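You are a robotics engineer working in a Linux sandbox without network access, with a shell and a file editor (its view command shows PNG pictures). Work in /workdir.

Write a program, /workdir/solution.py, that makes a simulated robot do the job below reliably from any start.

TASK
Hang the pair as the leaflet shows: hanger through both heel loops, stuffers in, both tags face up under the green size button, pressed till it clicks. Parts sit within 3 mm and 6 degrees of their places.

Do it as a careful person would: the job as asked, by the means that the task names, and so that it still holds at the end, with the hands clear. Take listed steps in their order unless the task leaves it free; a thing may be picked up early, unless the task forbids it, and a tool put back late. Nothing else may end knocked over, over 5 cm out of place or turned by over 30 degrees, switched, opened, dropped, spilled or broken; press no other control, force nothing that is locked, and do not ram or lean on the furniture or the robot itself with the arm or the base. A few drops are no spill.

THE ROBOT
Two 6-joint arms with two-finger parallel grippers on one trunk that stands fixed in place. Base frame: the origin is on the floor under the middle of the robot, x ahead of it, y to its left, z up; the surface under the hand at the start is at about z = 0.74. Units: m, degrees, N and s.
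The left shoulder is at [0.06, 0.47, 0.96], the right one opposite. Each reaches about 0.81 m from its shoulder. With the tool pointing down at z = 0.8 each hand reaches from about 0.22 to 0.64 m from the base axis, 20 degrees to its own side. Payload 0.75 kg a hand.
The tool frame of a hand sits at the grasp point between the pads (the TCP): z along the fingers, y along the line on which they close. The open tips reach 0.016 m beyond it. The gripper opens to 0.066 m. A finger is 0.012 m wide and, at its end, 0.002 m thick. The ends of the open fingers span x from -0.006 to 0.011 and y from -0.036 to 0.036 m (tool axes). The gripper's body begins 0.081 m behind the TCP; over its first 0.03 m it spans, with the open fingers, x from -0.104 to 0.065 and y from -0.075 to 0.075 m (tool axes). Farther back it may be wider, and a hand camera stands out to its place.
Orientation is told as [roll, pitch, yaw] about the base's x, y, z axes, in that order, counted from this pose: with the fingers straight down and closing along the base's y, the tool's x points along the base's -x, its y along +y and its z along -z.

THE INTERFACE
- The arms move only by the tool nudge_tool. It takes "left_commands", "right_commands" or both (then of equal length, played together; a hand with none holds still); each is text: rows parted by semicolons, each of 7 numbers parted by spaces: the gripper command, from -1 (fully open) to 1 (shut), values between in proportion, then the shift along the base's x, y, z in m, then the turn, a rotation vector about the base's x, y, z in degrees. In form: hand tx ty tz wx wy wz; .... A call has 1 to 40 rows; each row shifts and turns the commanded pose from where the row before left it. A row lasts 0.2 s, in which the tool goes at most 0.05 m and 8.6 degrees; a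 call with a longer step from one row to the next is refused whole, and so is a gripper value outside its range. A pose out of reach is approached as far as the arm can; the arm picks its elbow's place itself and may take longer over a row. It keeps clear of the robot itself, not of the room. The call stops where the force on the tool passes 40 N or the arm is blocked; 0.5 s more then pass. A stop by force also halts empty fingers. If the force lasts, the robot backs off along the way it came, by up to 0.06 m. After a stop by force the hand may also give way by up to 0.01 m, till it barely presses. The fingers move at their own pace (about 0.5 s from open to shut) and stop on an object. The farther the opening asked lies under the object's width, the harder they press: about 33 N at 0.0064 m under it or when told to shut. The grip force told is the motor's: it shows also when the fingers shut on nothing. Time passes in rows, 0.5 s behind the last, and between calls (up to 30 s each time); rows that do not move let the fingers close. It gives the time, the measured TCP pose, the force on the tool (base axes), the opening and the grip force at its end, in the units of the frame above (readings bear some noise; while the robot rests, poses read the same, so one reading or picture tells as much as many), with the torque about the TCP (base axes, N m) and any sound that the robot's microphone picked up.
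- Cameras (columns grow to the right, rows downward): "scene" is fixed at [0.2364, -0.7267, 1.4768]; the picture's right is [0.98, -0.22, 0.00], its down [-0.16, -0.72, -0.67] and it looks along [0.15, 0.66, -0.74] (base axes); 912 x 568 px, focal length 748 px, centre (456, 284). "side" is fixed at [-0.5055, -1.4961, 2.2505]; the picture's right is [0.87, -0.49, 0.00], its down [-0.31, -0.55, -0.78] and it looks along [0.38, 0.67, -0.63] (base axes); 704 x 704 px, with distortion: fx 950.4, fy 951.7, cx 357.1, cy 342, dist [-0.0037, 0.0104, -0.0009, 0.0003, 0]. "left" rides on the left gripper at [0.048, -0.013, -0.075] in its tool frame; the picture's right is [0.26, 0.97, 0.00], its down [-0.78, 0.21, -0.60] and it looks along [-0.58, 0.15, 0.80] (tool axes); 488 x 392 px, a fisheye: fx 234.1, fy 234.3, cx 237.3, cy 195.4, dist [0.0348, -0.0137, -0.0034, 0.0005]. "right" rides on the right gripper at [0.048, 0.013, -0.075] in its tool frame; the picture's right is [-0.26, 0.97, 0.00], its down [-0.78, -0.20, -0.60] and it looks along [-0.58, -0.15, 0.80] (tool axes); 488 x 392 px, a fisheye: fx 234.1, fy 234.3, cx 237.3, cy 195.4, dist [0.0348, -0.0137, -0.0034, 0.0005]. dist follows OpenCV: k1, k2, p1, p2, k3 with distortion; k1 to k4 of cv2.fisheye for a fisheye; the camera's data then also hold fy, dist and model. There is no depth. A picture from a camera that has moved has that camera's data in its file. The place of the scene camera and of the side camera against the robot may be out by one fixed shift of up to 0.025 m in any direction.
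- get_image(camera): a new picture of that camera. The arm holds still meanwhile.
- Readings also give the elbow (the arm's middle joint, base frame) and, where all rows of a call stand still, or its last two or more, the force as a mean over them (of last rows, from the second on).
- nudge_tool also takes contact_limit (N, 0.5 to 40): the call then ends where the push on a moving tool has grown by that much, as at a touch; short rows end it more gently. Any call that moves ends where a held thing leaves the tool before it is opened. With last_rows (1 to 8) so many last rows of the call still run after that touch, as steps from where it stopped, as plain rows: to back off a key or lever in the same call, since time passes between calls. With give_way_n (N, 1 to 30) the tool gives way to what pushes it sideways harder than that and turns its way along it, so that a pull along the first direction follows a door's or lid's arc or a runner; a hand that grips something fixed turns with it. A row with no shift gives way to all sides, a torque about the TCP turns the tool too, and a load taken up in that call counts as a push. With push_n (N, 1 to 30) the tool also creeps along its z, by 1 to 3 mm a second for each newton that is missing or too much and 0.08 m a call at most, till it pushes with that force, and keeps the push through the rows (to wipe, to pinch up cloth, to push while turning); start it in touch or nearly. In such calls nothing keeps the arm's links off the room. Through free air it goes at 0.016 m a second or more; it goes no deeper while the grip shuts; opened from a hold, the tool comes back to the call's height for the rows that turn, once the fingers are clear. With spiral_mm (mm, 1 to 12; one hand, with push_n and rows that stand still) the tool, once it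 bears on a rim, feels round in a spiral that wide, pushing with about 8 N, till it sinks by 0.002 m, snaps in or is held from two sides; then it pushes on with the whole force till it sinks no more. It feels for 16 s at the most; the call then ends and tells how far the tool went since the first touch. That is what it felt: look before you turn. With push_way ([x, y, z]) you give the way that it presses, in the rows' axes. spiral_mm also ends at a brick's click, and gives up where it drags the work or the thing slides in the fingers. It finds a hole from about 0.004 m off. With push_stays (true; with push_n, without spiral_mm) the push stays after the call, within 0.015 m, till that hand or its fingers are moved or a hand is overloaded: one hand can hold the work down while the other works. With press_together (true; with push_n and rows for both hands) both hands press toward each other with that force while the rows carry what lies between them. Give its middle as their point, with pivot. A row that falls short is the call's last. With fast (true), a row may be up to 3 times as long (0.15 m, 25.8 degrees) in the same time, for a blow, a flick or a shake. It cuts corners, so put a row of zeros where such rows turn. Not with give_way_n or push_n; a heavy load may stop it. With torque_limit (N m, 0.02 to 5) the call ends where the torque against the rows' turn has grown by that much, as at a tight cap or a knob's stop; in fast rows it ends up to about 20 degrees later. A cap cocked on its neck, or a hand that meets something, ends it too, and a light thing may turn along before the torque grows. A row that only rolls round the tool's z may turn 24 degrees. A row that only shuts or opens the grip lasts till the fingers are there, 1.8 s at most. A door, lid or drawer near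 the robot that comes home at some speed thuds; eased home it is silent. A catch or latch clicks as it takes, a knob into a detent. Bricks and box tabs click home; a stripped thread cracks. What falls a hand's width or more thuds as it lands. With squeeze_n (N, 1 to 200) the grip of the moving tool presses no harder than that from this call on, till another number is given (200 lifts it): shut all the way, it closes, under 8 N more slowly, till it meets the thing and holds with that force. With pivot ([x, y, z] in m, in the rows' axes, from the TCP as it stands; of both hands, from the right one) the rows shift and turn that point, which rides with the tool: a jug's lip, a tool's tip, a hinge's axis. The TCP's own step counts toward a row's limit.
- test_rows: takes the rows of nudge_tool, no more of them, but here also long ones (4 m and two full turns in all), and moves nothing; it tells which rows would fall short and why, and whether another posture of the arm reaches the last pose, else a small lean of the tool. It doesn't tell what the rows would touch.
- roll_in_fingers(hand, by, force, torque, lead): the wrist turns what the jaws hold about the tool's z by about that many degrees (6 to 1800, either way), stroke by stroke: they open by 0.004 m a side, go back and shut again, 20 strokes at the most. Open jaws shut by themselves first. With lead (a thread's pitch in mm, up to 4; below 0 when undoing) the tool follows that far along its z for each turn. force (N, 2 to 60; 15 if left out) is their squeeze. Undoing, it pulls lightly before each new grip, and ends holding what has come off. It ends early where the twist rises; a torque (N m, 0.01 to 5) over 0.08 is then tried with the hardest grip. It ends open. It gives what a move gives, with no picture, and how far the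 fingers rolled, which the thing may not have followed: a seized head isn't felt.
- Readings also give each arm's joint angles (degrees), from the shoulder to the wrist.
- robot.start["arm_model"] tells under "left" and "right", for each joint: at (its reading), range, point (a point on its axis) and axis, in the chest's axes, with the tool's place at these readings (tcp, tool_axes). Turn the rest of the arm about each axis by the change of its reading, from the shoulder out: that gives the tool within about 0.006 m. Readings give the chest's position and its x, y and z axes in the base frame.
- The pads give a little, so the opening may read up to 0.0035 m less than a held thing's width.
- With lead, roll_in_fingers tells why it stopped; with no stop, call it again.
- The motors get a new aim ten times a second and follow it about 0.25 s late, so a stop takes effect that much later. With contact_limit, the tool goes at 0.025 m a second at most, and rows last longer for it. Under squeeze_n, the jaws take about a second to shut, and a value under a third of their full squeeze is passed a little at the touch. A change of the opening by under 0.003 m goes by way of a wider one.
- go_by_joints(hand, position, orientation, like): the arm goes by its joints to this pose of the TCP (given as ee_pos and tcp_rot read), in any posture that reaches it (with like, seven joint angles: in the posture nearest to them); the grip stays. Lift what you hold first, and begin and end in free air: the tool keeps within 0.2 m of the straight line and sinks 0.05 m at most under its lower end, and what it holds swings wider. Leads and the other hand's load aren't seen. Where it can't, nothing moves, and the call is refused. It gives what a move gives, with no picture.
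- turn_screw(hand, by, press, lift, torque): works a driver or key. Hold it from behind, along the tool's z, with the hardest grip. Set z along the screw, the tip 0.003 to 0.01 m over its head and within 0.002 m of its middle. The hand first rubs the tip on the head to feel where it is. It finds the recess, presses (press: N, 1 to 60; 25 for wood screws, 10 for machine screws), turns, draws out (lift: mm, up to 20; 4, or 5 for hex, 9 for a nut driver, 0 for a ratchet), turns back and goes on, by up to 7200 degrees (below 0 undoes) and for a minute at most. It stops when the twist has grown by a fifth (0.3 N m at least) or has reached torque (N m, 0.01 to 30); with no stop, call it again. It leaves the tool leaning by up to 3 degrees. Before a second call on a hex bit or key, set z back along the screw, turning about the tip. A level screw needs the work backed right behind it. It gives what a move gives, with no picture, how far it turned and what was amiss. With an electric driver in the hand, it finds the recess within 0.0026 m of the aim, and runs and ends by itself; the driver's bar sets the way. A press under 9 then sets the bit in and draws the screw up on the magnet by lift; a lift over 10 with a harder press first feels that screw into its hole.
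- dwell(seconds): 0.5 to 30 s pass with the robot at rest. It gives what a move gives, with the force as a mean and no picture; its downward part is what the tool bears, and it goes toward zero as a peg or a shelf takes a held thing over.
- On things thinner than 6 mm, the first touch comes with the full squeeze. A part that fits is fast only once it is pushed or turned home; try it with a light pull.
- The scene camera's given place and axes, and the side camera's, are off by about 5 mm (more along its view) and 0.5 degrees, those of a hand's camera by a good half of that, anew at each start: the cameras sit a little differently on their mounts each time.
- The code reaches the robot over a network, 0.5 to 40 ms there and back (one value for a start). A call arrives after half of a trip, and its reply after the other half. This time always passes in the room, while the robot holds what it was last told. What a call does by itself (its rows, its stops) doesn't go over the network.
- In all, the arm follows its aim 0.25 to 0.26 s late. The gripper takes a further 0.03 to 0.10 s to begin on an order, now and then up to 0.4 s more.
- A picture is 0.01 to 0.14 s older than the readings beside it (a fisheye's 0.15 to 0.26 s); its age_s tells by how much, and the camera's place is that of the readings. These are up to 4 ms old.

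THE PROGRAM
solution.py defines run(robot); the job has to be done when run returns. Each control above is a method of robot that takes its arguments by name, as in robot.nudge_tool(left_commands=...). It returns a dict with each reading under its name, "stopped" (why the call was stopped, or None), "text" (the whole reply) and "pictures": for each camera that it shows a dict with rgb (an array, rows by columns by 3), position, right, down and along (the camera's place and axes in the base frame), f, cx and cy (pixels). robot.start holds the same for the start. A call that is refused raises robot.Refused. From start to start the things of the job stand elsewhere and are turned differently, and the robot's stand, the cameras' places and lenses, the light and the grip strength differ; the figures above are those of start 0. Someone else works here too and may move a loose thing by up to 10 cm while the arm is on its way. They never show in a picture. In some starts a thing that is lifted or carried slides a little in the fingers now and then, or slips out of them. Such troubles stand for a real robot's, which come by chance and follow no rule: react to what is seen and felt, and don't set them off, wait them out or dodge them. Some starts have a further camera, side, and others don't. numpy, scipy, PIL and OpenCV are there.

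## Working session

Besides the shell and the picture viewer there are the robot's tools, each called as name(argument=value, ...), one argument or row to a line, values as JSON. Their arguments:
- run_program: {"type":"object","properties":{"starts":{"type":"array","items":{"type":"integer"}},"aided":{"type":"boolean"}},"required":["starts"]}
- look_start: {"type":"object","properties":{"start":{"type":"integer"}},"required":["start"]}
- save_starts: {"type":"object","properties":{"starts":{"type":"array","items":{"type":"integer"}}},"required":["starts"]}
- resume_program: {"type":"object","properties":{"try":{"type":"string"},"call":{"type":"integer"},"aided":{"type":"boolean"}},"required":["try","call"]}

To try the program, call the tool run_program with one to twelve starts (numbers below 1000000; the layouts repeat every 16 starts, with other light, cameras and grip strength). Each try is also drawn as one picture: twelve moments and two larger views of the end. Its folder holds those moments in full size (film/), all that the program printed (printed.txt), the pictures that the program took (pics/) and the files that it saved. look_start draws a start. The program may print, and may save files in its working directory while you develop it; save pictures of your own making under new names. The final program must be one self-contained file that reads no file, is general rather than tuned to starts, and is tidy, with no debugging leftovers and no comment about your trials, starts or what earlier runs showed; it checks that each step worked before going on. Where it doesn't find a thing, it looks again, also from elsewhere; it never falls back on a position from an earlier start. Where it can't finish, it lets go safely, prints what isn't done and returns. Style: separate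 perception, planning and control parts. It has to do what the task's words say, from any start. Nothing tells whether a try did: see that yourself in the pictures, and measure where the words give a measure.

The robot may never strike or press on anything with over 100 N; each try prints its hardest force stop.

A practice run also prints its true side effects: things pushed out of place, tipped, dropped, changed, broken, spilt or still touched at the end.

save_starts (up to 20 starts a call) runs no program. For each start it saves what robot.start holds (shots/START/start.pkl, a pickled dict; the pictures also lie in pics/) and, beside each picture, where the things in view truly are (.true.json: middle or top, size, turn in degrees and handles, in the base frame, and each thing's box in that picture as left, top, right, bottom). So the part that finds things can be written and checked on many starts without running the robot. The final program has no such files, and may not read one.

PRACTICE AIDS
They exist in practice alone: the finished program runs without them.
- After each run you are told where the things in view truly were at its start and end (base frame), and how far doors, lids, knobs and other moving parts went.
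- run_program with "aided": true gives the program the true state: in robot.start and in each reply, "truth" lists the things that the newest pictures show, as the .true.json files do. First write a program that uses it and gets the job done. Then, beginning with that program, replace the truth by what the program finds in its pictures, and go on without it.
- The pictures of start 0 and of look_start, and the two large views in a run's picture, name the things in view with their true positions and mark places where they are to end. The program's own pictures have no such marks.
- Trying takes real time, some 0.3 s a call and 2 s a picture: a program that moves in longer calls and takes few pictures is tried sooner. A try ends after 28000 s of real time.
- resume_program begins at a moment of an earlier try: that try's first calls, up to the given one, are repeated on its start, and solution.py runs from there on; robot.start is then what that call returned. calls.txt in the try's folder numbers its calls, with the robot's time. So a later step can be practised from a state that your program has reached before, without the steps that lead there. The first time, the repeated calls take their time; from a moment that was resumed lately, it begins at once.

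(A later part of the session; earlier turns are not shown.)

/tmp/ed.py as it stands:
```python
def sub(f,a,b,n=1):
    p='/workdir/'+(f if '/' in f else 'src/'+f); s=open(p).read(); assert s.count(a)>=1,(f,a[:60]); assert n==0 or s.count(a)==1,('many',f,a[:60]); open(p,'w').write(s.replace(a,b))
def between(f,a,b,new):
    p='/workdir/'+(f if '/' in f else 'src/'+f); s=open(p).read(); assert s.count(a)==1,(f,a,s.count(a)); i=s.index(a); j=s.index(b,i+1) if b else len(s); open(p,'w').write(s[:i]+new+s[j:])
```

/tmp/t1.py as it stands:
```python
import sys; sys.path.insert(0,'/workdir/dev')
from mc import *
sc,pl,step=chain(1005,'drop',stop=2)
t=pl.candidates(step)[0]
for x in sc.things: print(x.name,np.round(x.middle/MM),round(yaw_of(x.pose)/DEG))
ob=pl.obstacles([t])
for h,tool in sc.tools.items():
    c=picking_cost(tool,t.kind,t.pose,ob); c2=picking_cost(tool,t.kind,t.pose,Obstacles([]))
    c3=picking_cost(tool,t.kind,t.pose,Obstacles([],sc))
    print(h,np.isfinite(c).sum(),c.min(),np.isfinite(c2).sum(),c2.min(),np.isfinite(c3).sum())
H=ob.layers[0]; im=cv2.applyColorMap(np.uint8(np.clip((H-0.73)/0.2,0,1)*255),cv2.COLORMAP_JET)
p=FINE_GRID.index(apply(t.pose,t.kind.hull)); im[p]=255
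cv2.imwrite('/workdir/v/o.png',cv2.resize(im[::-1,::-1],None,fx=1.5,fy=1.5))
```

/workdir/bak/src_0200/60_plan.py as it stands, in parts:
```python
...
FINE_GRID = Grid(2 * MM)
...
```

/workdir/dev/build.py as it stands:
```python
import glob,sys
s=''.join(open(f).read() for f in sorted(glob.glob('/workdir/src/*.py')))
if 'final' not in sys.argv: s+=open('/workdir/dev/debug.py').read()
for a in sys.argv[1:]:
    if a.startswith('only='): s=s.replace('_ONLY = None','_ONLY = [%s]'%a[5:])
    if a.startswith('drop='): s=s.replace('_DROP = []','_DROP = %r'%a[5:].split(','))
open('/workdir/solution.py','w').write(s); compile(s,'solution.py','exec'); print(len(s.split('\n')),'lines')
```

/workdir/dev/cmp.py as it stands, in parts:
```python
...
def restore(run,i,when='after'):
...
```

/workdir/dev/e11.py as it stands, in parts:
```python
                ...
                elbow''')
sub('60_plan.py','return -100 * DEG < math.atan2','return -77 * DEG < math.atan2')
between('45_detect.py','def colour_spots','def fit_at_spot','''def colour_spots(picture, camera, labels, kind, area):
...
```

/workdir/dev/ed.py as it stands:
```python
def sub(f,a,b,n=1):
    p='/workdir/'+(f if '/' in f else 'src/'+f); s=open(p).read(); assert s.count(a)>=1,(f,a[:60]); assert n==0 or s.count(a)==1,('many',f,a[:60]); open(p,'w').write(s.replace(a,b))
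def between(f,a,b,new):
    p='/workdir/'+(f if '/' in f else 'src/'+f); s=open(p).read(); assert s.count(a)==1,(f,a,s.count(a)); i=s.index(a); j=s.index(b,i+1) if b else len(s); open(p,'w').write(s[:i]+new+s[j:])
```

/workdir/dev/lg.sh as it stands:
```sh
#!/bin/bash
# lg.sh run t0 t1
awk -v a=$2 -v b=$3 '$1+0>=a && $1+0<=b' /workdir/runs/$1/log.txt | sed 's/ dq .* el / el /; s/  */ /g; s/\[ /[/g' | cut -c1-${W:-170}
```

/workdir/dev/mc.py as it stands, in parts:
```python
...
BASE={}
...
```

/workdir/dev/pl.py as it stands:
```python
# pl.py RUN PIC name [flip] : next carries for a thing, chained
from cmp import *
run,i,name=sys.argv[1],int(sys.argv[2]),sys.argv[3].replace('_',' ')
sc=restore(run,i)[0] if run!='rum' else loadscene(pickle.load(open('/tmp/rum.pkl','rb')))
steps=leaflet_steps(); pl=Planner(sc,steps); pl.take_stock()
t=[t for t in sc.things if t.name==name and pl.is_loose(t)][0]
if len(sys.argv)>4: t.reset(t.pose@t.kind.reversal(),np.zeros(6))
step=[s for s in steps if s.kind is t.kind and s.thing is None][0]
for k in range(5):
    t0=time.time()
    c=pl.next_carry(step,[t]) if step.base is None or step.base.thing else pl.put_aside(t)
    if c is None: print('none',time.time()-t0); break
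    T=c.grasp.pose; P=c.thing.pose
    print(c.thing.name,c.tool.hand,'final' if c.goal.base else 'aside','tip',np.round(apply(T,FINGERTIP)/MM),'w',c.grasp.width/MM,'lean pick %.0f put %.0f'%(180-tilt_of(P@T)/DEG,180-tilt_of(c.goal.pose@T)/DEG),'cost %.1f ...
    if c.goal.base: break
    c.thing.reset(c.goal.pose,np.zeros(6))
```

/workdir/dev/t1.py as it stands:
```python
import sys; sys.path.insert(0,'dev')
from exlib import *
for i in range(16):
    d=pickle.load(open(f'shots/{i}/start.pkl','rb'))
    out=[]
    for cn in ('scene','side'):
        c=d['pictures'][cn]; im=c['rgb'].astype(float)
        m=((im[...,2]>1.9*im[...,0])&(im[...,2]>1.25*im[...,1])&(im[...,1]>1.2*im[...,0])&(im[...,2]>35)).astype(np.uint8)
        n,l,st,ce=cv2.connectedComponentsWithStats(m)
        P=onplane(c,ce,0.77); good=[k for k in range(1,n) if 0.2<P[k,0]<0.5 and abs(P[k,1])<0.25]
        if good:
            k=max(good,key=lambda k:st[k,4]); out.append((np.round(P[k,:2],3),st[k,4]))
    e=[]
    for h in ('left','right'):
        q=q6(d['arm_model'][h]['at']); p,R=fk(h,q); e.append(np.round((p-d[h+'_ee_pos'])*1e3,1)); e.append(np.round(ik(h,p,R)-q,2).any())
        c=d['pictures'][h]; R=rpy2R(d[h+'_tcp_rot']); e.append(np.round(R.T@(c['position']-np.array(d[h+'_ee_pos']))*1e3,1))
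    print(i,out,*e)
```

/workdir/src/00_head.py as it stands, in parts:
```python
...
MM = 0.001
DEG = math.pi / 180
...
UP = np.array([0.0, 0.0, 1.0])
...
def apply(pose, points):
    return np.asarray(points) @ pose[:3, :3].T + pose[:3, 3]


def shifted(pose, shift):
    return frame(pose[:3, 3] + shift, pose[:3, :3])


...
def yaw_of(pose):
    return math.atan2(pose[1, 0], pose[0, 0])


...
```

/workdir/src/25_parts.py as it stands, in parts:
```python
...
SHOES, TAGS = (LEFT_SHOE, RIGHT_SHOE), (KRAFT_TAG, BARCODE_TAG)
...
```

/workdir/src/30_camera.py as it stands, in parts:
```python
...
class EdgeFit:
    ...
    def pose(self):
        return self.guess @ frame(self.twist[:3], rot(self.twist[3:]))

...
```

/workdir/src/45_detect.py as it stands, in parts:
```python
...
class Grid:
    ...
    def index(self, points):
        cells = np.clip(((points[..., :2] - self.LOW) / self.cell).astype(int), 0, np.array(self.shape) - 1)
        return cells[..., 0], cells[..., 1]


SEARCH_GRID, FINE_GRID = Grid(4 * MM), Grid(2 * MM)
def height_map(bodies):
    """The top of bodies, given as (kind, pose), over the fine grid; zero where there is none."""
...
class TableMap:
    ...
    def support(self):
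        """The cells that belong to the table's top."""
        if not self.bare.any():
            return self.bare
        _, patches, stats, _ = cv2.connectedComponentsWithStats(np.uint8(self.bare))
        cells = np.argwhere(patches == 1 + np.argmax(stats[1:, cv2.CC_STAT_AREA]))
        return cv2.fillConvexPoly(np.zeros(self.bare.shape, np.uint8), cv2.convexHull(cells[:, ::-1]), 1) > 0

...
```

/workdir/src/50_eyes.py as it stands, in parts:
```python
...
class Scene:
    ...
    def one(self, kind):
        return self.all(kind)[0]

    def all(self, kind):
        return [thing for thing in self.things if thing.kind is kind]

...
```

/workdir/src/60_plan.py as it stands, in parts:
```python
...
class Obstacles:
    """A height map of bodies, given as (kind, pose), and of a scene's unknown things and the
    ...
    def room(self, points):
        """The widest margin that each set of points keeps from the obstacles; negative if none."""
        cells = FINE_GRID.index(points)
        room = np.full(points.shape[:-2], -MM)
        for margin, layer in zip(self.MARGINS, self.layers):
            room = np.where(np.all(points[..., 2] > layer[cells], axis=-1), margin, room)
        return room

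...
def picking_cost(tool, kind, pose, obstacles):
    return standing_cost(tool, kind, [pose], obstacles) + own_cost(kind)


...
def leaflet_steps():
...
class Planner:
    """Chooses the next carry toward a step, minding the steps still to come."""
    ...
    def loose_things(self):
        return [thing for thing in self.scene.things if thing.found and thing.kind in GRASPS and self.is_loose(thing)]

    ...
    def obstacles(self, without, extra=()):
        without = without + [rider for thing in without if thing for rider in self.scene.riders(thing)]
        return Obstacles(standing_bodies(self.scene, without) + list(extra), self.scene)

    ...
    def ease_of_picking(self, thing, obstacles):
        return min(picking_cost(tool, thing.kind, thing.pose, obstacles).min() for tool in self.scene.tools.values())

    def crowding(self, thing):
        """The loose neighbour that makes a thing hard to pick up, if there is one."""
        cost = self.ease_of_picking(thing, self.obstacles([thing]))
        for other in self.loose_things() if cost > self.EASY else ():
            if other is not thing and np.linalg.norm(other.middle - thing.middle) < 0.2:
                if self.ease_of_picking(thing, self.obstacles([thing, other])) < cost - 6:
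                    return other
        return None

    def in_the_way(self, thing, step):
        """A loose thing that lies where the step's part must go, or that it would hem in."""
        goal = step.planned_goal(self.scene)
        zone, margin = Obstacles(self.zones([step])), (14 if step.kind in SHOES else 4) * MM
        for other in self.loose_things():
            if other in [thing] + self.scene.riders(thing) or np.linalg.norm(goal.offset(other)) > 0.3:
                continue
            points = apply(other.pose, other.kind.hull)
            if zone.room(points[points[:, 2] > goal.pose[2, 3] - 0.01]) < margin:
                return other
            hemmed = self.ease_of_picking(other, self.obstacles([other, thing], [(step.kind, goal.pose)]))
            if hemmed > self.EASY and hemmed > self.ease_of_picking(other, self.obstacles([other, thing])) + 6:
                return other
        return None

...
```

View /workdir/v/o.png

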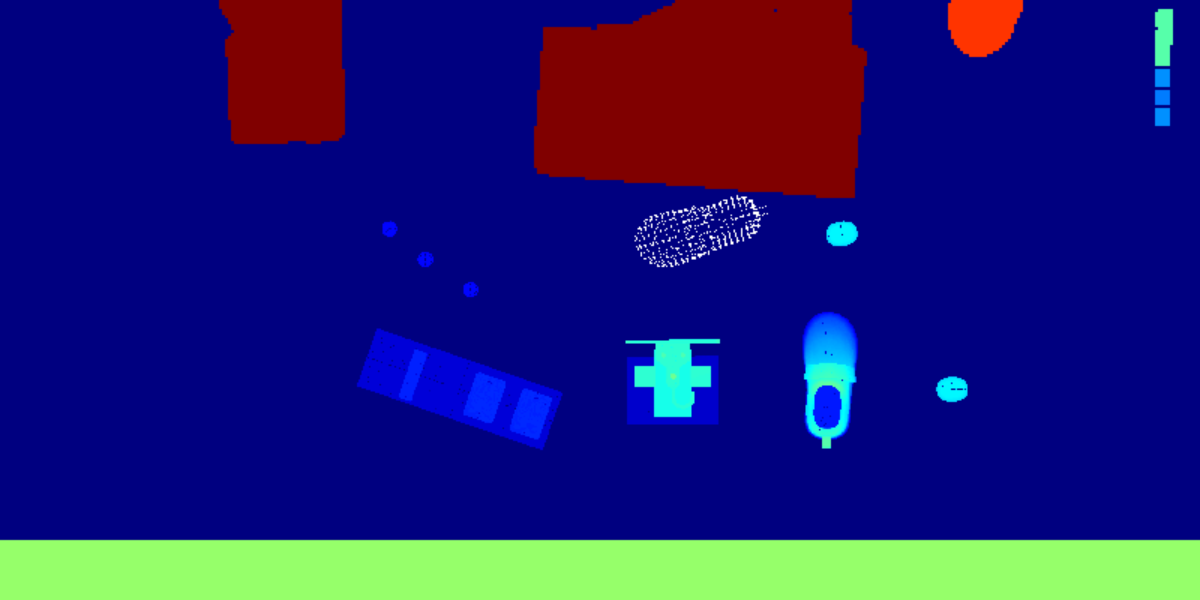

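```bash
cd /workdir/dev && python - <<'E'
from ed import *
between('60_plan.py','    def crowding(self, thing):','    def in_the_way','''    def crowding(self, thing):
        """The loose neighbour that lies on a thing or makes it hard to pick up, if there is one."""
        cost = self.ease_of_picking(thing, self.obstacles([thing]))
        tops = cv2.erode(height_map([(thing.kind, thing.pose)]), np.ones((3, 3)))
        for other in self.loose_things():
            if other is not thing and np.linalg.norm(other.middle - thing.middle) < 0.2:
                points = apply(other.pose, other.kind.hull)
                under = tops[FINE_GRID.index(points)]
                if np.sum((under > 0) & (points[:, 2] > under)) > 5:
                    return other
                if cost > self.EASY and self.ease_of_picking(thing, self.obstacles([thing, other])) < cost - 6:
                    return other
        return None

''')
E
cat tl.py | head -30; python build.py >/dev/null; python pl.py 032_start53 28 left_shoe; W=200 ./lg.sh 032_start53 0 140 | grep -v " pic \| mv " | head -40
```

```text
import sys,time,pickle,json,glob; sys.path.insert(0,'/workdir/dev')
import lib
S=lib.load('98'); globals().update({k:v for k,v in S.__dict__.items() if not k.startswith('__')})
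from mont import pics,montage
np.set_printoptions(suppress=True,linewidth=200,precision=2)
def shot(n): return pickle.load(open(f'/workdir/shots/{n}/start.pkl','rb'))
def truth(n):
    T={}
    for f in glob.glob(f'/workdir/shots/{n}/pics/*.true.json'):
        for t in json.load(open(f))['things']: T[t['name'],tuple(t['centre'])]=t
    return list(T.values())
CEN={'light blue trainer':82.3,'studded hanger':-25.7,'kraft tag':-19.9,'barcode tag':-19.9}
NAME={'left shoe':'light blue trainer','right shoe':'light blue trainer','hanger':'studded hanger','kraft tag':'kraft tag','barcode tag':'barcode tag','stuffer':'pulp stuffer','rest':'tag rest','green button':'green size button','yellow button':'yellow size button','red button':'red size button'}
def tpose(t): return flat(*t['centre'][:2],t['foot_top_z'][0],(t['yaw']+90)*DEG)@flat(-CEN.get(t['name'],0)*MM,0)
def draw(scene,cam,pic,things=None,scale=1.5,crop=None):
    im=cv2.resize(pic.rgb,None,fx=scale,fy=scale,interpolation=cv2.INTER_CUBIC)
    for t in things or scene.things:
        if not t.found: continue
        v=scene.view(cam,pic,[t]); P=inverse(scene.cameras[cam].pose)@t.pose
        try: o=v.outline(t.kind.mesh,P)
        except Exception as e: print('draw',t.name,e); continue
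        if not len(o): continue
        o.scan(4); r,wt=o.matches(P,1.3)
        for p,w in zip((o.pixels+.5)*scale-.5,wt): cv2.circle(im,(int(p[0]*16),int(p[1]*16)),16,(255,255,0) if w>0.3 else (255,0,0),-1,cv2.LINE_AA,4)
    return im
def loadscene(n):
    sc=pickle.load(open(f'/tmp/scene{n}.pkl','rb')) if isinstance(n,int) else n
    K={k.name:k for k in [v for v in S.__dict__.values() if isinstance(v,Kind)]+OTHER_BUTTONS}
    for t in sc.things: t.kind=K[t.kind.name]
    return sc
right shoe right aside tip [64.  0. 48.] w 58.0 lean pick 24 put 0 cost 6.2 from [ 414. -247.  806.] 24 to [ 385. -320.  740.] 0 16.8s
left shoe right aside tip [64.  0. 48.] w 58.0 lean pick 5 put 5 cost 12.8 from [ 515. -295.  782.] 0 to [360. -75. 740.] 0 9.5s
left shoe left final tip [48.  0. 48.] w 58.0 lean pick 35 put 35 cost 9.7 from [ 361. -158.  782.] 0 to [505.  40. 740.] 0 19.5s
 0.0 discover jig ['scene', 'side', 'left', 'right'] True [476. 2. 740.] -0 tilt 0
 0.0 discover rest ['scene', 'side', 'left', 'right'] True [407. 286. 740.] -7 tilt 0
 0.0 discover left shoe ['scene', 'side', 'left', 'right'] True [585. -4. 740.] 29 tilt 0
 0.0 discover left shoe ['scene', 'side', 'left', 'right'] True [594. -299. 740.] 174 tilt 0
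 0.0 discover stuffer ['scene', 'side', 'left', 'right'] True [437. -127. 740.] -9 tilt 0
 0.0 discover stuffer ['scene', 'side', 'left', 'right'] True [443. -191. 740.] 3 tilt 0
 0.0 discover green button ['scene', 'side', 'left', 'right'] True [505. -123. 740.] -0 tilt 0
 0.0 discover yellow button ['scene', 'side', 'left', 'right'] True [571. 271. 740.] 0 tilt 0
 0.0 discover red button ['scene', 'side', 'left', 'right'] True [612. 330. 740.] -0 tilt 0
 20.3 CARRY hanger left final tip [-28. 0. 9.] lean 25c roll 0 cost 2.7 from [435. 346. 762.] -8 to [482. 2. 810.] -0 call 9
 30.0 hanger [17.44 64.32 21.91] -0.1
 32.4 hanger [17.35 64.49 21.85] -0.2
 32.4 steered [-0.56 -0.6 -1.25] [0.13 0.17 -0.43]
 37.1 hanger [17.28 64.66 21.88] -0.1
 37.1 steered [0.46 -0.31 0.18] [0.17 -0.07 0.03]
 38.5 shut 25 gap 5.7 24.9
 38.5 in hand [0.61 -0.09 -0.28] [-0.05 -0.21 -0.01] gap 5.7
 40.4 in hand [0.61 -0.04 -0.31] [-0.07 -0.14 0.01] gap 5.7
 46.8 in hand [0.69 -0.02 -0.47] [-0.02 -0.12 0.03] gap 5.7
 53.2 in hand [0.7 -0.02 -0.47] [0.02 -0.16 0.04] gap 5.7
 53.2 steered [-0.55 -0.67 -0.84] [0.16 -0.28 -0.01]
 56.5 in hand [0.72 -0.02 -0.43] [-0.01 -0.19 0.02] gap 5.7
 56.5 brought hanger 0.8 mm 0.0 0.4 deg [-0.06 0.04 0.69] el 67
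 59.6 hanger [0.07 0. 69.57] 0.0
 59.6 PLACED hanger 0.5 mm 0.0 0.1 deg [0.07 0. -0.43]
 59.6 CARRY right shoe right aside tip [38. 0. 51.] lean 45b roll 0 cost 24.4 from [591. -5. 740.] 29 to [360. -285. 740.] -67 call 37
 86.6 steered [0.06 0.47 1.52] [0.08 -0.09 0.03]
 90.6 steered [0.64 0.79 0.42] [-0.19 -0.11 -0.45]
 92.2 shut 25 gap 57.1 25.1
 92.2 in hand [0.49 -0.56 -0.1 ] [1.2 0.67 -0.49] gap 57.1
 94.7 TEXT stopped in row 6 (right hand): the force on the tool passed its limit at 40 N (the readings are from after the stop); the commanded pose is now the measured one []
 95.5 BRINGFAIL the right arm was stopped: stopped in row 6 (right hand): the force on the tool passed its limit at 40 N (the readings are from after the stop); the commanded pose is now the measured 
 96.4 shut 25 gap 57.1 24.9
 96.4 in hand [0.52 -0.74 0.11] [1.25 0.48 -0.66] gap 57.1
 99.4 in hand [0.53 -0.84 0.15] [1.25 0.34 -0.7 ] gap 57.1
 129.2 TEXT TESTDROP row 33 of 40 at [0.3444, -0.2778, 0.9732] []
 129.9 BRINGFAIL the right arm was stopped: TESTDROP row 33 of 40 at [0.3444, -0.2778, 0.9732]
 131.3 shut 25 gap 0.1 19.7
 131.3 SETBACK left shoe : the right shoe has slipped
 131.3 UNLOAD right shoe
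```

```bash
cd /workdir && cat /tmp/mc_push.txt /tmp/mc_drop.txt | cut -c1-160; free -m; pkill -f mc.py; cat dev/build.py; cat dev/sm.sh
```

```text
push 0 L0 ok n 10 worst 6 push right shoe k=4 to [ 394. -166.] -23 64s
push 1 L1 ok n 8 worst 6 push stuffer k=3 to [ 315. -152.] 117 22s
push 2 L2 ok n 11 worst 17 push left shoe k=1 to [ 701. -329.] -166 47s
push 3 L3 ok n 10 worst 5 push right shoe k=1 to [467. -72.] -80 64s
push 4 L4 ok n 10 worst 8 push green button k=9 to [ 323. -317.] -0 68s
push 5 L5 ok n 11 worst 21 push stuffer k=7 to [ 505. -235.] 3 62s
push 6 L6 ok n 8 worst 6 push stuffer k=3 to [263.  53.] 10 19s
push 7 L7 ok n 9 worst 10 push stuffer k=4 to [410. -61.] 113 51s
push 8 L8 ok n 9 worst 4 push stuffer k=2 to [ 491. -140.] 123 27s
push 9 L9 ok n 10 worst 10 push green button k=9 to [ 481. -217.] -1 40s
push 10 L10 ok n 8 worst 9  26s
push 11 L11 DEAD right shoe k=5 n 4 worst 6 push right shoe k=1 to [ 667. -174.] 132 32s
  hanger l final 3.6 [390. 293.] 3 -> [381. -96.] -0
  * push right shoe k=1 to [ 667. -174.] 132
  left shoe r final 2.2 [ 432. -324.] -61 -> [399. -54.] -0
  stuffer r aside 0.7 [ 406. -225.] 115 -> [ 410. -250.] 180
  green button r aside 5.5 [ 426. -104.] -0 -> [ 310. -215.] -45
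push 12 L12 ok n 11 worst 7 push stuffer k=2 to [ 628. -169.] 66 36s
push 13 L13 ok n 10 worst 9 push green button k=9 to [681. 254.] 1 29s
push 14 L14 ok n 10 worst 5 push green button k=9 to [ 290. -201.] 0 36s
drop 1000 L8 ok n 9 worst 4 drop right shoe k=3 to [ 238. -151.] -26 41s
drop 1001 L9 ok n 10 worst 9 drop stuffer k=4 to [ 514. -436.] 55 64s
drop 1002 L10 ok n 8 worst 9 drop right shoe k=2 to [ 453. -145.] -51 29s
drop 1003 L11 ok n 11 worst 9 drop right shoe k=1 to [ 516. -173.] 111 76s
drop 1004 L12 ok n 10 worst 7 drop hanger k=0 to [345. -40.] -47 37s
drop 1005 L13 DEAD left shoe k=2 n 1 worst 4 drop left shoe k=1 to [ 618. -215.] 107 21s
  hanger l final 4.3 [419. 243.] -19 -> [426. -98.] 0
  * drop left shoe k=1 to [ 618. -215.] 107
drop 1006 L14 ok n 10 worst 5 drop green button k=2 to [ 489. -147.] -15 40s
drop 1007 L15 ok n 10 worst 16 drop hanger k=1 to [468.  43.] 2 43s
drop 1008 L0 ok n 10 worst 5 drop right shoe k=1 to [400. -71.] 22 78s
drop 1009 L1 ok n 8 worst 6 drop hanger k=0 to [449.  96.] 20 18s
drop 1010 L2 ok n 11 worst 17 drop left shoe k=1 to [ 675. -444.] -151 45s
drop 1011 L3 ok n 9 worst 6 drop left shoe k=2 to [ 321. -218.] -104 39s
drop 1012 L4 ok n 10 worst 8 drop right shoe k=2 to [445. -57.] -61 75s
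               total        used        free      shared  buff/cache   available
Mem:            3991         722        3040          13         475        3269
Swap:              0           0           0
import glob,sys
s=''.join(open(f).read() for f in sorted(glob.glob('/workdir/src/*.py')))
if 'final' not in sys.argv: s+=open('/workdir/dev/debug.py').read()
for a in sys.argv[1:]:
    if a.startswith('only='): s=s.replace('_ONLY = None','_ONLY = [%s]'%a[5:])
    if a.startswith('drop='): s=s.replace('_DROP = []','_DROP = %r'%a[5:].split(','))
open('/workdir/solution.py','w').write(s); compile(s,'solution.py','exec'); print(len(s.split('\n')),'lines')
#!/bin/bash
for d in "$@"; do echo "== $d"; grep -E "SETBACK|PLACED|CARRY|EXC|BRING|UNLOAD|brought|REFIND|END|TEXT|GOREF|GOSTOP|SQUARED" /workdir/runs/$d/log.txt | cut -c1-${W:-160} | head -${N:-60}; done
```

```bash
cd /workdir && for f in runs/0[12]*/log.txt; do grep -E "CARRY|discover|has moved" $f | grep -B2 "has moved" | cut -c1-150 | sed "s|^|$(dirname $f | cut -d/ -f2) |"; done | sed 's/  */ /g; s/tip.*cost//; s/\[.scene.*\] True/ ->/; s/\[.right.*\] True/ ->/; s/\[.left.*\] True/ ->/' | grep -v "^.* --$" | head -70; sed -i 's/chain(1005,.drop.,stop=2)/chain(11,"push",stop=5)/' /tmp/t1.py; cd dev; python /tmp/t1.py
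```

```text
016_start0 110.5 discover rest  -> [293. 185. 740.] -7 tilt 0
016_start0 110.5 discover right shoe  -> [452. -45. 740.] 90 tilt 0
016_start0 110.5 SETBACK the rest has moved
016_start0 142.3 discover rest  -> [301. 249. 740.] -7 tilt 0
016_start0 142.3 discover barcode tag ['right'] False [308. 147. 762.] -8 tilt 0
016_start0 142.3 SETBACK the rest has moved
016_start0 180.8 discover rest ['right'] False [301. 249. 740.] -7 tilt 0
016_start0 180.8 discover stuffer ['right'] False [ 253. -250. 740.] 151 tilt 0
016_start0 180.8 SETBACK the rest has moved
017_start3 437.8 CARRY stuffer right aside  8.0 from [194. 78. 740.] 73 to [ 400. -285. 740.] 0 call 273
017_start3 449.0 discover stuffer  -> [ 187. -127. 740.] -8 tilt 0
017_start3 449.0 SETBACK stuffer : the stuffer has moved
018_start0 165.6 CARRY hanger left final  2.3 from [329. 311. 762.] -8 to [337. -52. 810.] -0 call 124
018_start0 255.4 CARRY hanger left final  2.3 from [327. 311. 761.] -8 to [335. -51. 810.] -0 call 222
018_start0 297.1 SETBACK hanger : the hanger has moved
018_start0 301.0 CARRY hanger left final  2.3 from [345. 294. 762.] -7 to [334. -51. 810.] -0 call 270
018_start0 332.7 discover hanger ['scene', 'side', 'left'] False [346. 292. 762.] -7 tilt 1
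018_start0 332.7 SETBACK hanger : the hanger has moved
018_start14 329.2 CARRY green button right final  5.8 from [ 483. -110. 740.] -0 to [ 409. -140. 816.] -59 call 266
018_start14 492.8 CARRY hanger right final  2.5 from [575. -80. 831.] -50 to [ 435. -141. 810.] 1 call 415
018_start14 506.4 SETBACK hanger : the green button has moved
018_start7 246.2 CARRY green button left final  0.5 from [319. 147. 740.] 0 to [367. 45. 816.] -0 call 195
018_start7 264.9 discover green button ['scene', 'side', 'left'] False [319. 146. 740.] 0 tilt 0
018_start7 264.9 SETBACK green button : the green button has moved
018_start7 278.1 CARRY green button left final  0.5 from [319. 146. 740.] 0 to [367. 45. 816.] -0 call 212
018_start7 301.5 discover green button ['scene', 'side', 'left'] False [319. 146. 740.] 0 tilt 0
018_start7 301.5 SETBACK green button : the green button has moved
018_start7 315.0 CARRY green button left final  0.5 from [319. 146. 740.] 0 to [366. 45. 816.] -0 call 235
018_start7 338.7 discover green button ['scene', 'side', 'left'] False [319. 146. 740.] 0 tilt 0
018_start7 338.7 SETBACK green button : the green button has moved
018_start7 352.3 CARRY green button left final  0.5 from [319. 146. 740.] 0 to [366. 45. 816.] -0 call 257
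018_start7 375.6 discover green button ['scene', 'side', 'left'] False [318. 146. 740.] 0 tilt 0
018_start7 375.6 SETBACK green button : the green button has moved
018_start7 389.5 CARRY green button left final  0.5 from [318. 146. 740.] 0 to [366. 45. 816.] -0 call 280
018_start7 408.3 discover green button  -> [342. 118. 740.] -0 tilt 0
018_start7 408.3 SETBACK green button : the green button has moved
018_start7 412.8 CARRY green button left final  0.5 from [318. 146. 740.] 0 to [366. 45. 816.] -1 call 294
018_start7 421.1 discover green button  -> [343. 119. 740.] -1 tilt 0
018_start7 421.1 SETBACK green button : the green button has moved
018_start7 424.6 CARRY green button left final  0.5 from [318. 146. 740.] 0 to [366. 45. 816.] -1 call 305
018_start7 432.3 discover green button  -> [343. 119. 740.] 0 tilt 0
018_start7 432.3 SETBACK green button : the green button has moved
018_start7 446.4 discover green button  -> [318. 146. 740.] 0 tilt 0
018_start7 450.6 discover green button ['scene', 'side', 'left'] False [318. 146. 740.] -0 tilt 0
018_start7 450.6 SETBACK green button : the green button has moved
018_start7 482.4 discover green button  -> [318. 146. 740.] 0 tilt 0
018_start7 491.2 discover green button ['scene', 'side', 'left'] False [318. 146. 740.] 0 tilt 0
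018_start7 491.2 SETBACK green button : the green button has moved
020_start15 24.1 CARRY green button left aside  16.4 from [506. -37. 740.] 1 to [335. -40. 740.] 0 call 9
020_start15 43.6 discover green button  -> [585. -78. 740.] 0 tilt 0
020_start15 43.6 SETBACK hanger : the green button has moved
020_start15 1365.6 CARRY left shoe right final  16.2 from [ 449. -157. 740.] 10 to [495. -10. 740.] -0 call 869
020_start15 1398.5 discover left shoe ['scene', 'side', 'right'] False [ 449. -157. 740.] 10 tilt 0
020_start15 1398.5 SETBACK left shoe : the left shoe has moved
020_start2 678.2 CARRY green button right final  6.8 from [498. 33. 740.] 1 to [ 504. -100. 816.] 0 call 384
020_start2 693.3 discover rest ['scene', 'side', 'right'] False [433. 239. 740.] -7 tilt 0
020_start2 693.3 SETBACK green button : the rest has moved
021_start0 470.9 CARRY green button left final  2.5 from [208. 331. 740.] -0 to [309. -52. 816.] 120 call 292
021_start0 487.3 discover green button ['scene', 'side', 'left'] False [209. 333. 740.] -1 tilt 0
021_start0 487.3 SETBACK green button : the green button has moved
021_start0 497.5 CARRY green button left final  2.5 from [209. 332. 740.] -0 to [310. -52. 816.] 120 call 310
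021_start0 512.5 discover green button ['scene', 'side', 'left'] False [210. 333. 740.] 2 tilt 0
021_start0 512.5 SETBACK green button : the green button has moved
022_start11 62.1 CARRY right shoe right aside  6.6 from [ 612. -183. 740.] 132 to [ 335. -215. 740.] -90 call 39
022_start11 112.9 discover right shoe  -> [ 660. -245. 740.] 132 tilt 0
022_start11 112.9 SETBACK left shoe : the right shoe has moved
024_start20 97.2 CARRY right shoe right aside  3.6 from [423. -27. 740.] -29 to [ 335. -250. 740.] -113 call 59
024_start20 119.3 discover right shoe  -> [ 479. -101. 740.] -34 tilt 0
024_start20 119.3 SETBACK left shoe : the right shoe has moved
024_start20 124.5 CARRY right shoe right aside  2.9 from [ 479. -101. 740.] -35 to [ 335. -250. 740.] -113 call 65
jig [338. -96. 780.] 0
rest [376. 228. 751.] 3
right shoe [ 613. -112.  782.] 132
left shoe [482. -54. 782.] 0
hanger [355. -96. 819.] 0
kraft tag [379. 192. 762.] 3
barcode tag [382. 127. 762.] 3
stuffer [ 410. -250.  772.] 180
stuffer [315. -17. 772.] 34
green button [ 310. -215.  748.] -45
yellow button [471. 174. 748.] 0
red button [511. 234. 748.] 0
left 0 inf 0 inf 0
right 0 inf 0 inf 0
```

View /workdir/v/o.png

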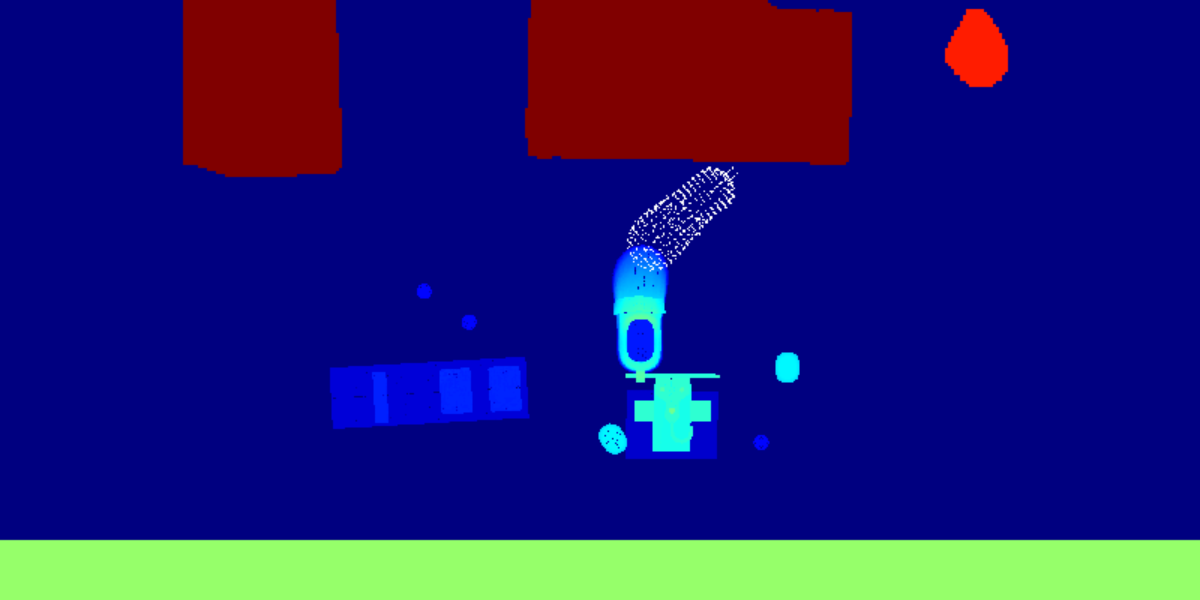

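```bash
cd /workdir && for f in runs/02[2-9]*/log.txt runs/03*/log.txt; do grep -E "CARRY|discover|has moved" $f | grep -B2 "has moved" | cut -c1-170 | sed "s|^|$(dirname $f | cut -d/ -f2) |"; done | sed 's/  */ /g; s/tip.*cost//; s/\[.scene.*\] True/ ->/; s/\[.right.*\] True/ ->/; s/\[.left.*\] True/ ->/' | grep -v "^.* --$" | grep -v SETBACK | head -50; ls runs | wc -l; ls runs | cut -d_ -f1 | sort | uniq -c | tail -16 | tr '\n' ' '
```

```text
022_start11 62.1 CARRY right shoe right aside  6.6 from [ 612. -183. 740.] 132 to [ 335. -215. 740.] -90 call 39
022_start11 112.9 discover right shoe  -> [ 660. -245. 740.] 132 tilt 0
024_start20 97.2 CARRY right shoe right aside  3.6 from [423. -27. 740.] -29 to [ 335. -250. 740.] -113 call 59
024_start20 119.3 discover right shoe  -> [ 479. -101. 740.] -34 tilt 0
024_start20 124.5 CARRY right shoe right aside  2.9 from [ 479. -101. 740.] -35 to [ 335. -250. 740.] -113 call 65
024_start20 152.7 discover kraft tag ['scene', 'side', 'right'] False [330. 140. 762.] 14 tilt 0
028_start23 76.1 CARRY left shoe right aside  4.6 from [ 438. -208. 740.] -8 to [260. -5. 740.] -90 call 37
028_start23 117.5 discover stuffer ['scene', 'side', 'right'] False [321. -60. 740.] 112 tilt 0
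028_start27 173.5 CARRY left shoe right final  2.1 from [ 437. -322. 740.] -60 to [402. -54. 740.] -0 call 95
028_start27 190.8 discover left shoe  -> [ 434. -418. 740.] -58 tilt 0
029_start31 186.0 CARRY hanger left final  4.1 from [471. 266. 746.] -46 to [474. -56. 810.] -1 call 96
029_start31 197.8 discover kraft tag ['scene', 'side', 'left'] False [430. 220. 762.] -12 tilt 0
029_start32 85.5 CARRY right shoe right aside  6.0 from [470. -1. 740.] 90 to [ 435. -215. 740.] -23 call 55
029_start32 128.3 discover right shoe  -> [523. 68. 740.] 92 tilt 0
031_start40 120.1 CARRY left shoe right final  3.6 from [ 519. -465. 739.] 96 to [349. -4. 740.] 0 call 58
031_start40 138.6 discover stuffer  -> [ 308. -389. 755.] 79 tilt 90
031_start40 349.9 CARRY right shoe right final  1.5 from [ 234. -114. 740.] -55 to [349. -90. 740.] -0 call 187
031_start40 371.1 discover right shoe  -> [ 232. -180. 740.] -55 tilt 0
031_start44 433.6 CARRY stuffer right aside  3.5 from [ 486. -320. 756.] -23 to [ 485. -355. 740.] -158 call 272
031_start44 448.6 discover stuffer ['scene', 'side', 'right'] False [ 485. -320. 756.] -23 tilt 90
031_start45 669.2 CARRY hanger right final  3.0 from [ 535. -215. 739.] -180 to [ 427. -100. 810.] 0 call 454
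031_start45 742.1 CARRY hanger right final  0.5 from [ 425. -101. 824.] 0 to [ 427. -100. 810.] 0 call 515
032_start45 67.8 CARRY hanger right final  2.7 from [459. -38. 753.] -122 to [429. -98. 810.] 0 call 43
032_start45 91.6 CARRY hanger right final  2.8 from [458. -39. 753.] -122 to [428. -99. 810.] 0 call 58
032_start45 105.4 CARRY left shoe right aside  9.5 from [ 567. -159. 740.] 110 to [ 510. -355. 740.] -67 call 64
032_start45 135.0 CARRY hanger right final  2.7 from [457. -40. 753.] -122 to [427. -99. 810.] 0 call 71
032_start45 159.0 CARRY left shoe right aside  9.0 from [ 566. -160. 740.] 110 to [ 510. -355. 740.] -67 call 77
032_start45 196.6 CARRY hanger right final  2.7 from [456. -40. 752.] -122 to [427. -99. 810.] 0 call 88
032_start45 219.4 CARRY left shoe right aside  9.2 from [ 566. -161. 740.] 110 to [ 510. -355. 740.] -90 call 94
032_start45 252.2 CARRY hanger right final  2.7 from [456. -40. 753.] -122 to [427. -99. 810.] 0 call 104
032_start45 276.2 CARRY left shoe right aside  9.2 from [ 565. -161. 739.] 110 to [ 510. -355. 740.] -90 call 110
032_start45 310.6 CARRY hanger right final  2.7 from [456. -40. 753.] -122 to [427. -99. 810.] 0 call 119
032_start45 332.7 CARRY left shoe right aside  9.2 from [ 566. -161. 739.] 110 to [ 510. -355. 740.] -90 call 125
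032_start45 368.8 CARRY hanger right final  2.7 from [456. -40. 753.] -121 to [427. -99. 810.] 0 call 137
032_start45 392.5 CARRY left shoe right aside  9.1 from [ 565. -161. 739.] 110 to [ 510. -355. 740.] -90 call 143
032_start45 423.0 CARRY hanger right final  2.7 from [456. -40. 753.] -122 to [427. -99. 810.] 0 call 150
032_start45 444.6 CARRY left shoe right aside  9.0 from [ 566. -161. 739.] 110 to [ 510. -355. 740.] -90 call 156
032_start50 297.5 CARRY left shoe right aside  17.8 from [ 739. -404. 740.] -166 to [ 560. -355. 740.] -113 call 183
032_start50 319.1 discover left shoe  -> [ 765. -364. 740.] -170 tilt 0
032_start50 1042.6 CARRY stuffer right aside  2.5 from [476. -59. 820.] 43 to [ 485. -215. 740.] 0 call 577
032_start50 1058.7 discover stuffer ['scene', 'side', 'right'] False [476. -60. 820.] 43 tilt 58
032_start50 1114.2 CARRY stuffer right final  7.1 from [ 482. -113. 813.] -9 to [598. -56. 764.] 1 call 600
032_start50 1128.0 discover stuffer ['scene', 'side', 'right'] False [ 482. -114. 813.] -9 tilt 26
032_start50 1187.3 CARRY stuffer right aside  7.4 from [458. -86. 830.] 67 to [ 485. -215. 740.] 180 call 623
032_start50 1199.8 discover stuffer  -> [337. 19. 755.] 0 tilt 90
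032_start50 1312.8 CARRY stuffer right aside  4.5 from [327. 24. 756.] 1 to [ 410. -215. 740.] 90 call 702
032_start50 1325.4 CARRY stuffer left aside  4.4 from [325. -40. 754.] -179 to [535. 310. 740.] 23 call 707
032_start50 1524.0 CARRY stuffer left aside  10.8 from [417. 571. 757.] 90 to [460. 485. 740.] 45 call 804
032_start50 1537.4 discover stuffer ['scene', 'side', 'left'] False [417. 571. 757.] 90 tilt 91
032_start52 548.1 CARRY stuffer right aside  2.4 from [ 404. -115. 833.] 7 to [ 410. -285. 740.] -158 call 304
85
      2 014       2 015       3 016       3 017       3 018       3 019       4 020       4 021       4 022       3 023       8 024       8 028       4 029       1 030       8 031       8 032 
```

```bash
cd /workdir/dev && cat > pm.py <<'E'
# pm.py N : can a pushed part be picked at all?  (other loose things ignored)
from mc import *
N=int(sys.argv[1]); kinds=sys.argv[2] if len(sys.argv)>2 else 'shoe'
rng=np.random.default_rng(0); tot=bad=hard=0; out=[]
for lay in range(16):
    run,i=BASE[lay][0]; sc=restore(run,i)[0]; pl=Planner(sc,leaflet_steps())
    fixed=pl.obstacles([t for t in pl.loose_things() if t.kind not in TAGS]); none=Obstacles([])
    for t in pl.loose_things():
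        if kinds not in t.name: continue
        ob=pl.obstacles([t]); res=[]; sup=sc.table.support()
        while len(res)<N:
            a=rng.uniform(0,7); new=shifted(t.pose,rng.uniform(.04,.1)*np.array([np.cos(a),np.sin(a),0])); pts=apply(new,t.kind.hull)
            if not (ob.room(pts+MM*UP*.5)>=4*MM and sup[SEARCH_GRID.index(pts)].all() and pts[:,0].min()>0.19): continue
            c=min(picking_cost(tool,t.kind,new,fixed).min() for tool in sc.tools.values())
            r=c if np.isfinite(c) else min(picking_cost(tool,t.kind,new,none).min() for tool in sc.tools.values())
            res.append((c,r))
            if not np.isfinite(c): out.append((lay,t.name,new))
        res=np.array(res); nb=np.isinf(res[:,0]).sum(); tot+=N; bad+=nb; hard+=((res[:,0]>20)&np.isfinite(res[:,0])).sum()
        if nb or (res[:,0]>20).any(): print(lay,t.name,np.round(t.pose[:2,3]/MM),round(yaw_of(t.pose)/DEG),'bad',nb,'of them reach',np.isinf(res[:,1]).sum(),'hard',((res[:,0]>20)&np.isfinite(res[:,0])).sum(),flush=True)
print(tot,'bad',bad,'hard',hard); pickle.dump(out,open('/tmp/pm_%s.pkl'%kinds,'wb'))
E
(python pm.py 20 shoe > /tmp/pm1.txt; ) & (python pm.py 20 stuffer > /tmp/pm2.txt; python pm.py 20 button > /tmp/pm3.txt); wait; cat /tmp/pm[123].txt; cat ../src/10_arm.py
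```

```text
5 right shoe [590.  -4.] 29 bad 1 of them reach 1 hard 2
11 right shoe [ 611. -185.] 132 bad 2 of them reach 2 hard 0
640 bad 3 hard 2
620 bad 0 hard 0
320 bad 0 hard 0
# ======================================================================================
# Models: the arms
# ======================================================================================

SHOULDER = np.array([0.06, 0.47, 0.96])
UPPER_ARM = np.array([0.06, 0.0, 0.3])
FOREARM = 0.3
LONGEST_SPAN = 0.6045
HAND_LENGTH = 0.1997
FULL_GAP = 0.066
FINGERTIP = np.array([3.6, 0.0, 15.0]) * MM
TOOL_DOWN = np.diag([-1.0, 1.0, -1.0])

# Joint ranges that the plans keep to.  The elbow's lower end keeps the arm short of full stretch.
JOINT_LOW = np.array([-135, -100, 30, -110, 12, -171]) * DEG
JOINT_HIGH = np.array([135, 68.5, 170, 110, 122, 171]) * DEG


class Linkage:
    """Kinematics of one arm: waist, shoulder, elbow, forearm roll, wrist bend, wrist roll."""

    def __init__(self, hand):
        self.side = 1 if hand == "left" else -1
        self.shoulder = SHOULDER * (1, self.side, 1)

    def chain(self, joints):
        """The elbow, the wrist, the joint axes and the tool's pose."""
        waist = rot_z(joints[0])
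        upper = waist @ rot_y(joints[1])
        fore = upper @ rot_y(joints[2]) @ rot_z(joints[3])
        tool = fore @ rot_y(joints[4]) @ rot_z(joints[5])
        elbow = self.shoulder + upper @ UPPER_ARM
        wrist = elbow + FOREARM * fore[:, 2]
        axes = np.array([UP, waist[:, 1], waist[:, 1], fore[:, 2], fore[:, 1], tool[:, 2]])
        return elbow, wrist, axes, frame(wrist + HAND_LENGTH * tool[:, 2], tool)

    def forward(self, joints):
        return self.chain(joints)[3]

    def jacobian(self, joints):
        elbow, wrist, axes, tool = self.chain(joints)
        arms = tool[:3, 3] - np.array([self.shoulder, self.shoulder, elbow, wrist, wrist, wrist])
        return np.c_[np.cross(axes, arms), axes].T

    def weight_torques(self, joints):
        """About the torques that the arm's own weight puts on its joints."""
        elbow, wrist, axes, tool = self.chain(joints)
        pivots = np.array([self.shoulder, self.shoulder, elbow, wrist, wrist, wrist])
        links = [(7.8, (self.shoulder + elbow) / 2, 2), (7.4, (elbow + wrist) / 2, 3),
                 (9.8, wrist + 0.07 * tool[:3, 2], 6)]
        return sum(np.sum(np.cross(centre - pivots, -weight * UP) * axes, axis=1) * (np.arange(6) < borne_by)
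                   for weight, centre, borne_by in links)

    def solve(self, poses):
        """Joint angles for one tool pose or an array of them; stretched toward it if out of reach."""
        wrist = poses[..., :3, 3] - HAND_LENGTH * poses[..., :3, 2] - self.shoulder
        upper, crank = np.linalg.norm(UPPER_ARM), math.atan2(UPPER_ARM[0], UPPER_ARM[2])
        span = np.clip(np.linalg.norm(wrist, axis=-1), 0.02, LONGEST_SPAN)
        waist = np.arctan2(wrist[..., 1], wrist[..., 0])
        elbow = np.arccos((span ** 2 - upper ** 2 - FOREARM ** 2) / (2 * upper * FOREARM)) + crank
        shoulder = (np.arctan2(np.hypot(wrist[..., 0], wrist[..., 1]), wrist[..., 2]) - crank
                    - np.arccos((span ** 2 + upper ** 2 - FOREARM ** 2) / (2 * upper * span)))
        cw, sw = np.cos(waist)[..., None], np.sin(waist)[..., None]
        cf, sf = np.cos(shoulder + elbow)[..., None], np.sin(shoulder + elbow)[..., None]
        out = cw * poses[..., 0, :3] + sw * poses[..., 1, :3]
        y = cw * poses[..., 1, :3] - sw * poses[..., 0, :3]
        x, z = cf * out - sf * poses[..., 2, :3], sf * out + cf * poses[..., 2, :3]
        return np.stack([waist, shoulder, elbow, np.arctan2(y[..., 2], x[..., 2]),
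                         np.arccos(np.clip(z[..., 2], -1, 1)), np.arctan2(z[..., 1], -z[..., 0])], -1)


def joint_room(joints):
    """The least angle by which the joints lie inside their ranges."""
    return np.minimum(joints - JOINT_LOW, JOINT_HIGH - joints).min(axis=-1)


def read_pose(reply, hand):
    turn = Rotation.from_euler("xyz", reply[hand + "_tcp_rot"], degrees=True).as_matrix()
    return frame(reply[hand + "_ee_pos"], turn @ TOOL_DOWN)


def camera_mount(hand):
    """Nominal pose of a hand's camera in the tool frame."""
    side = 1 if hand == "left" else -1
    axes = np.array([[0.2559 * side, -0.7756, -0.5771],
                     [0.9667, 0.2053 * side, 0.1527 * side],
                     [0.0, -0.5970, 0.8023]])
    return frame((0.048, -0.0125 * side, -0.075), orthonormal(axes))
```

```bash
cd /workdir && python dev/build.py && grep -n "^_DROP\|^_ONLY" solution.py && awk 'length>120' src/*.py
```

```text
2960 lines
2846:_ONLY = None
2847:_DROP = []
```

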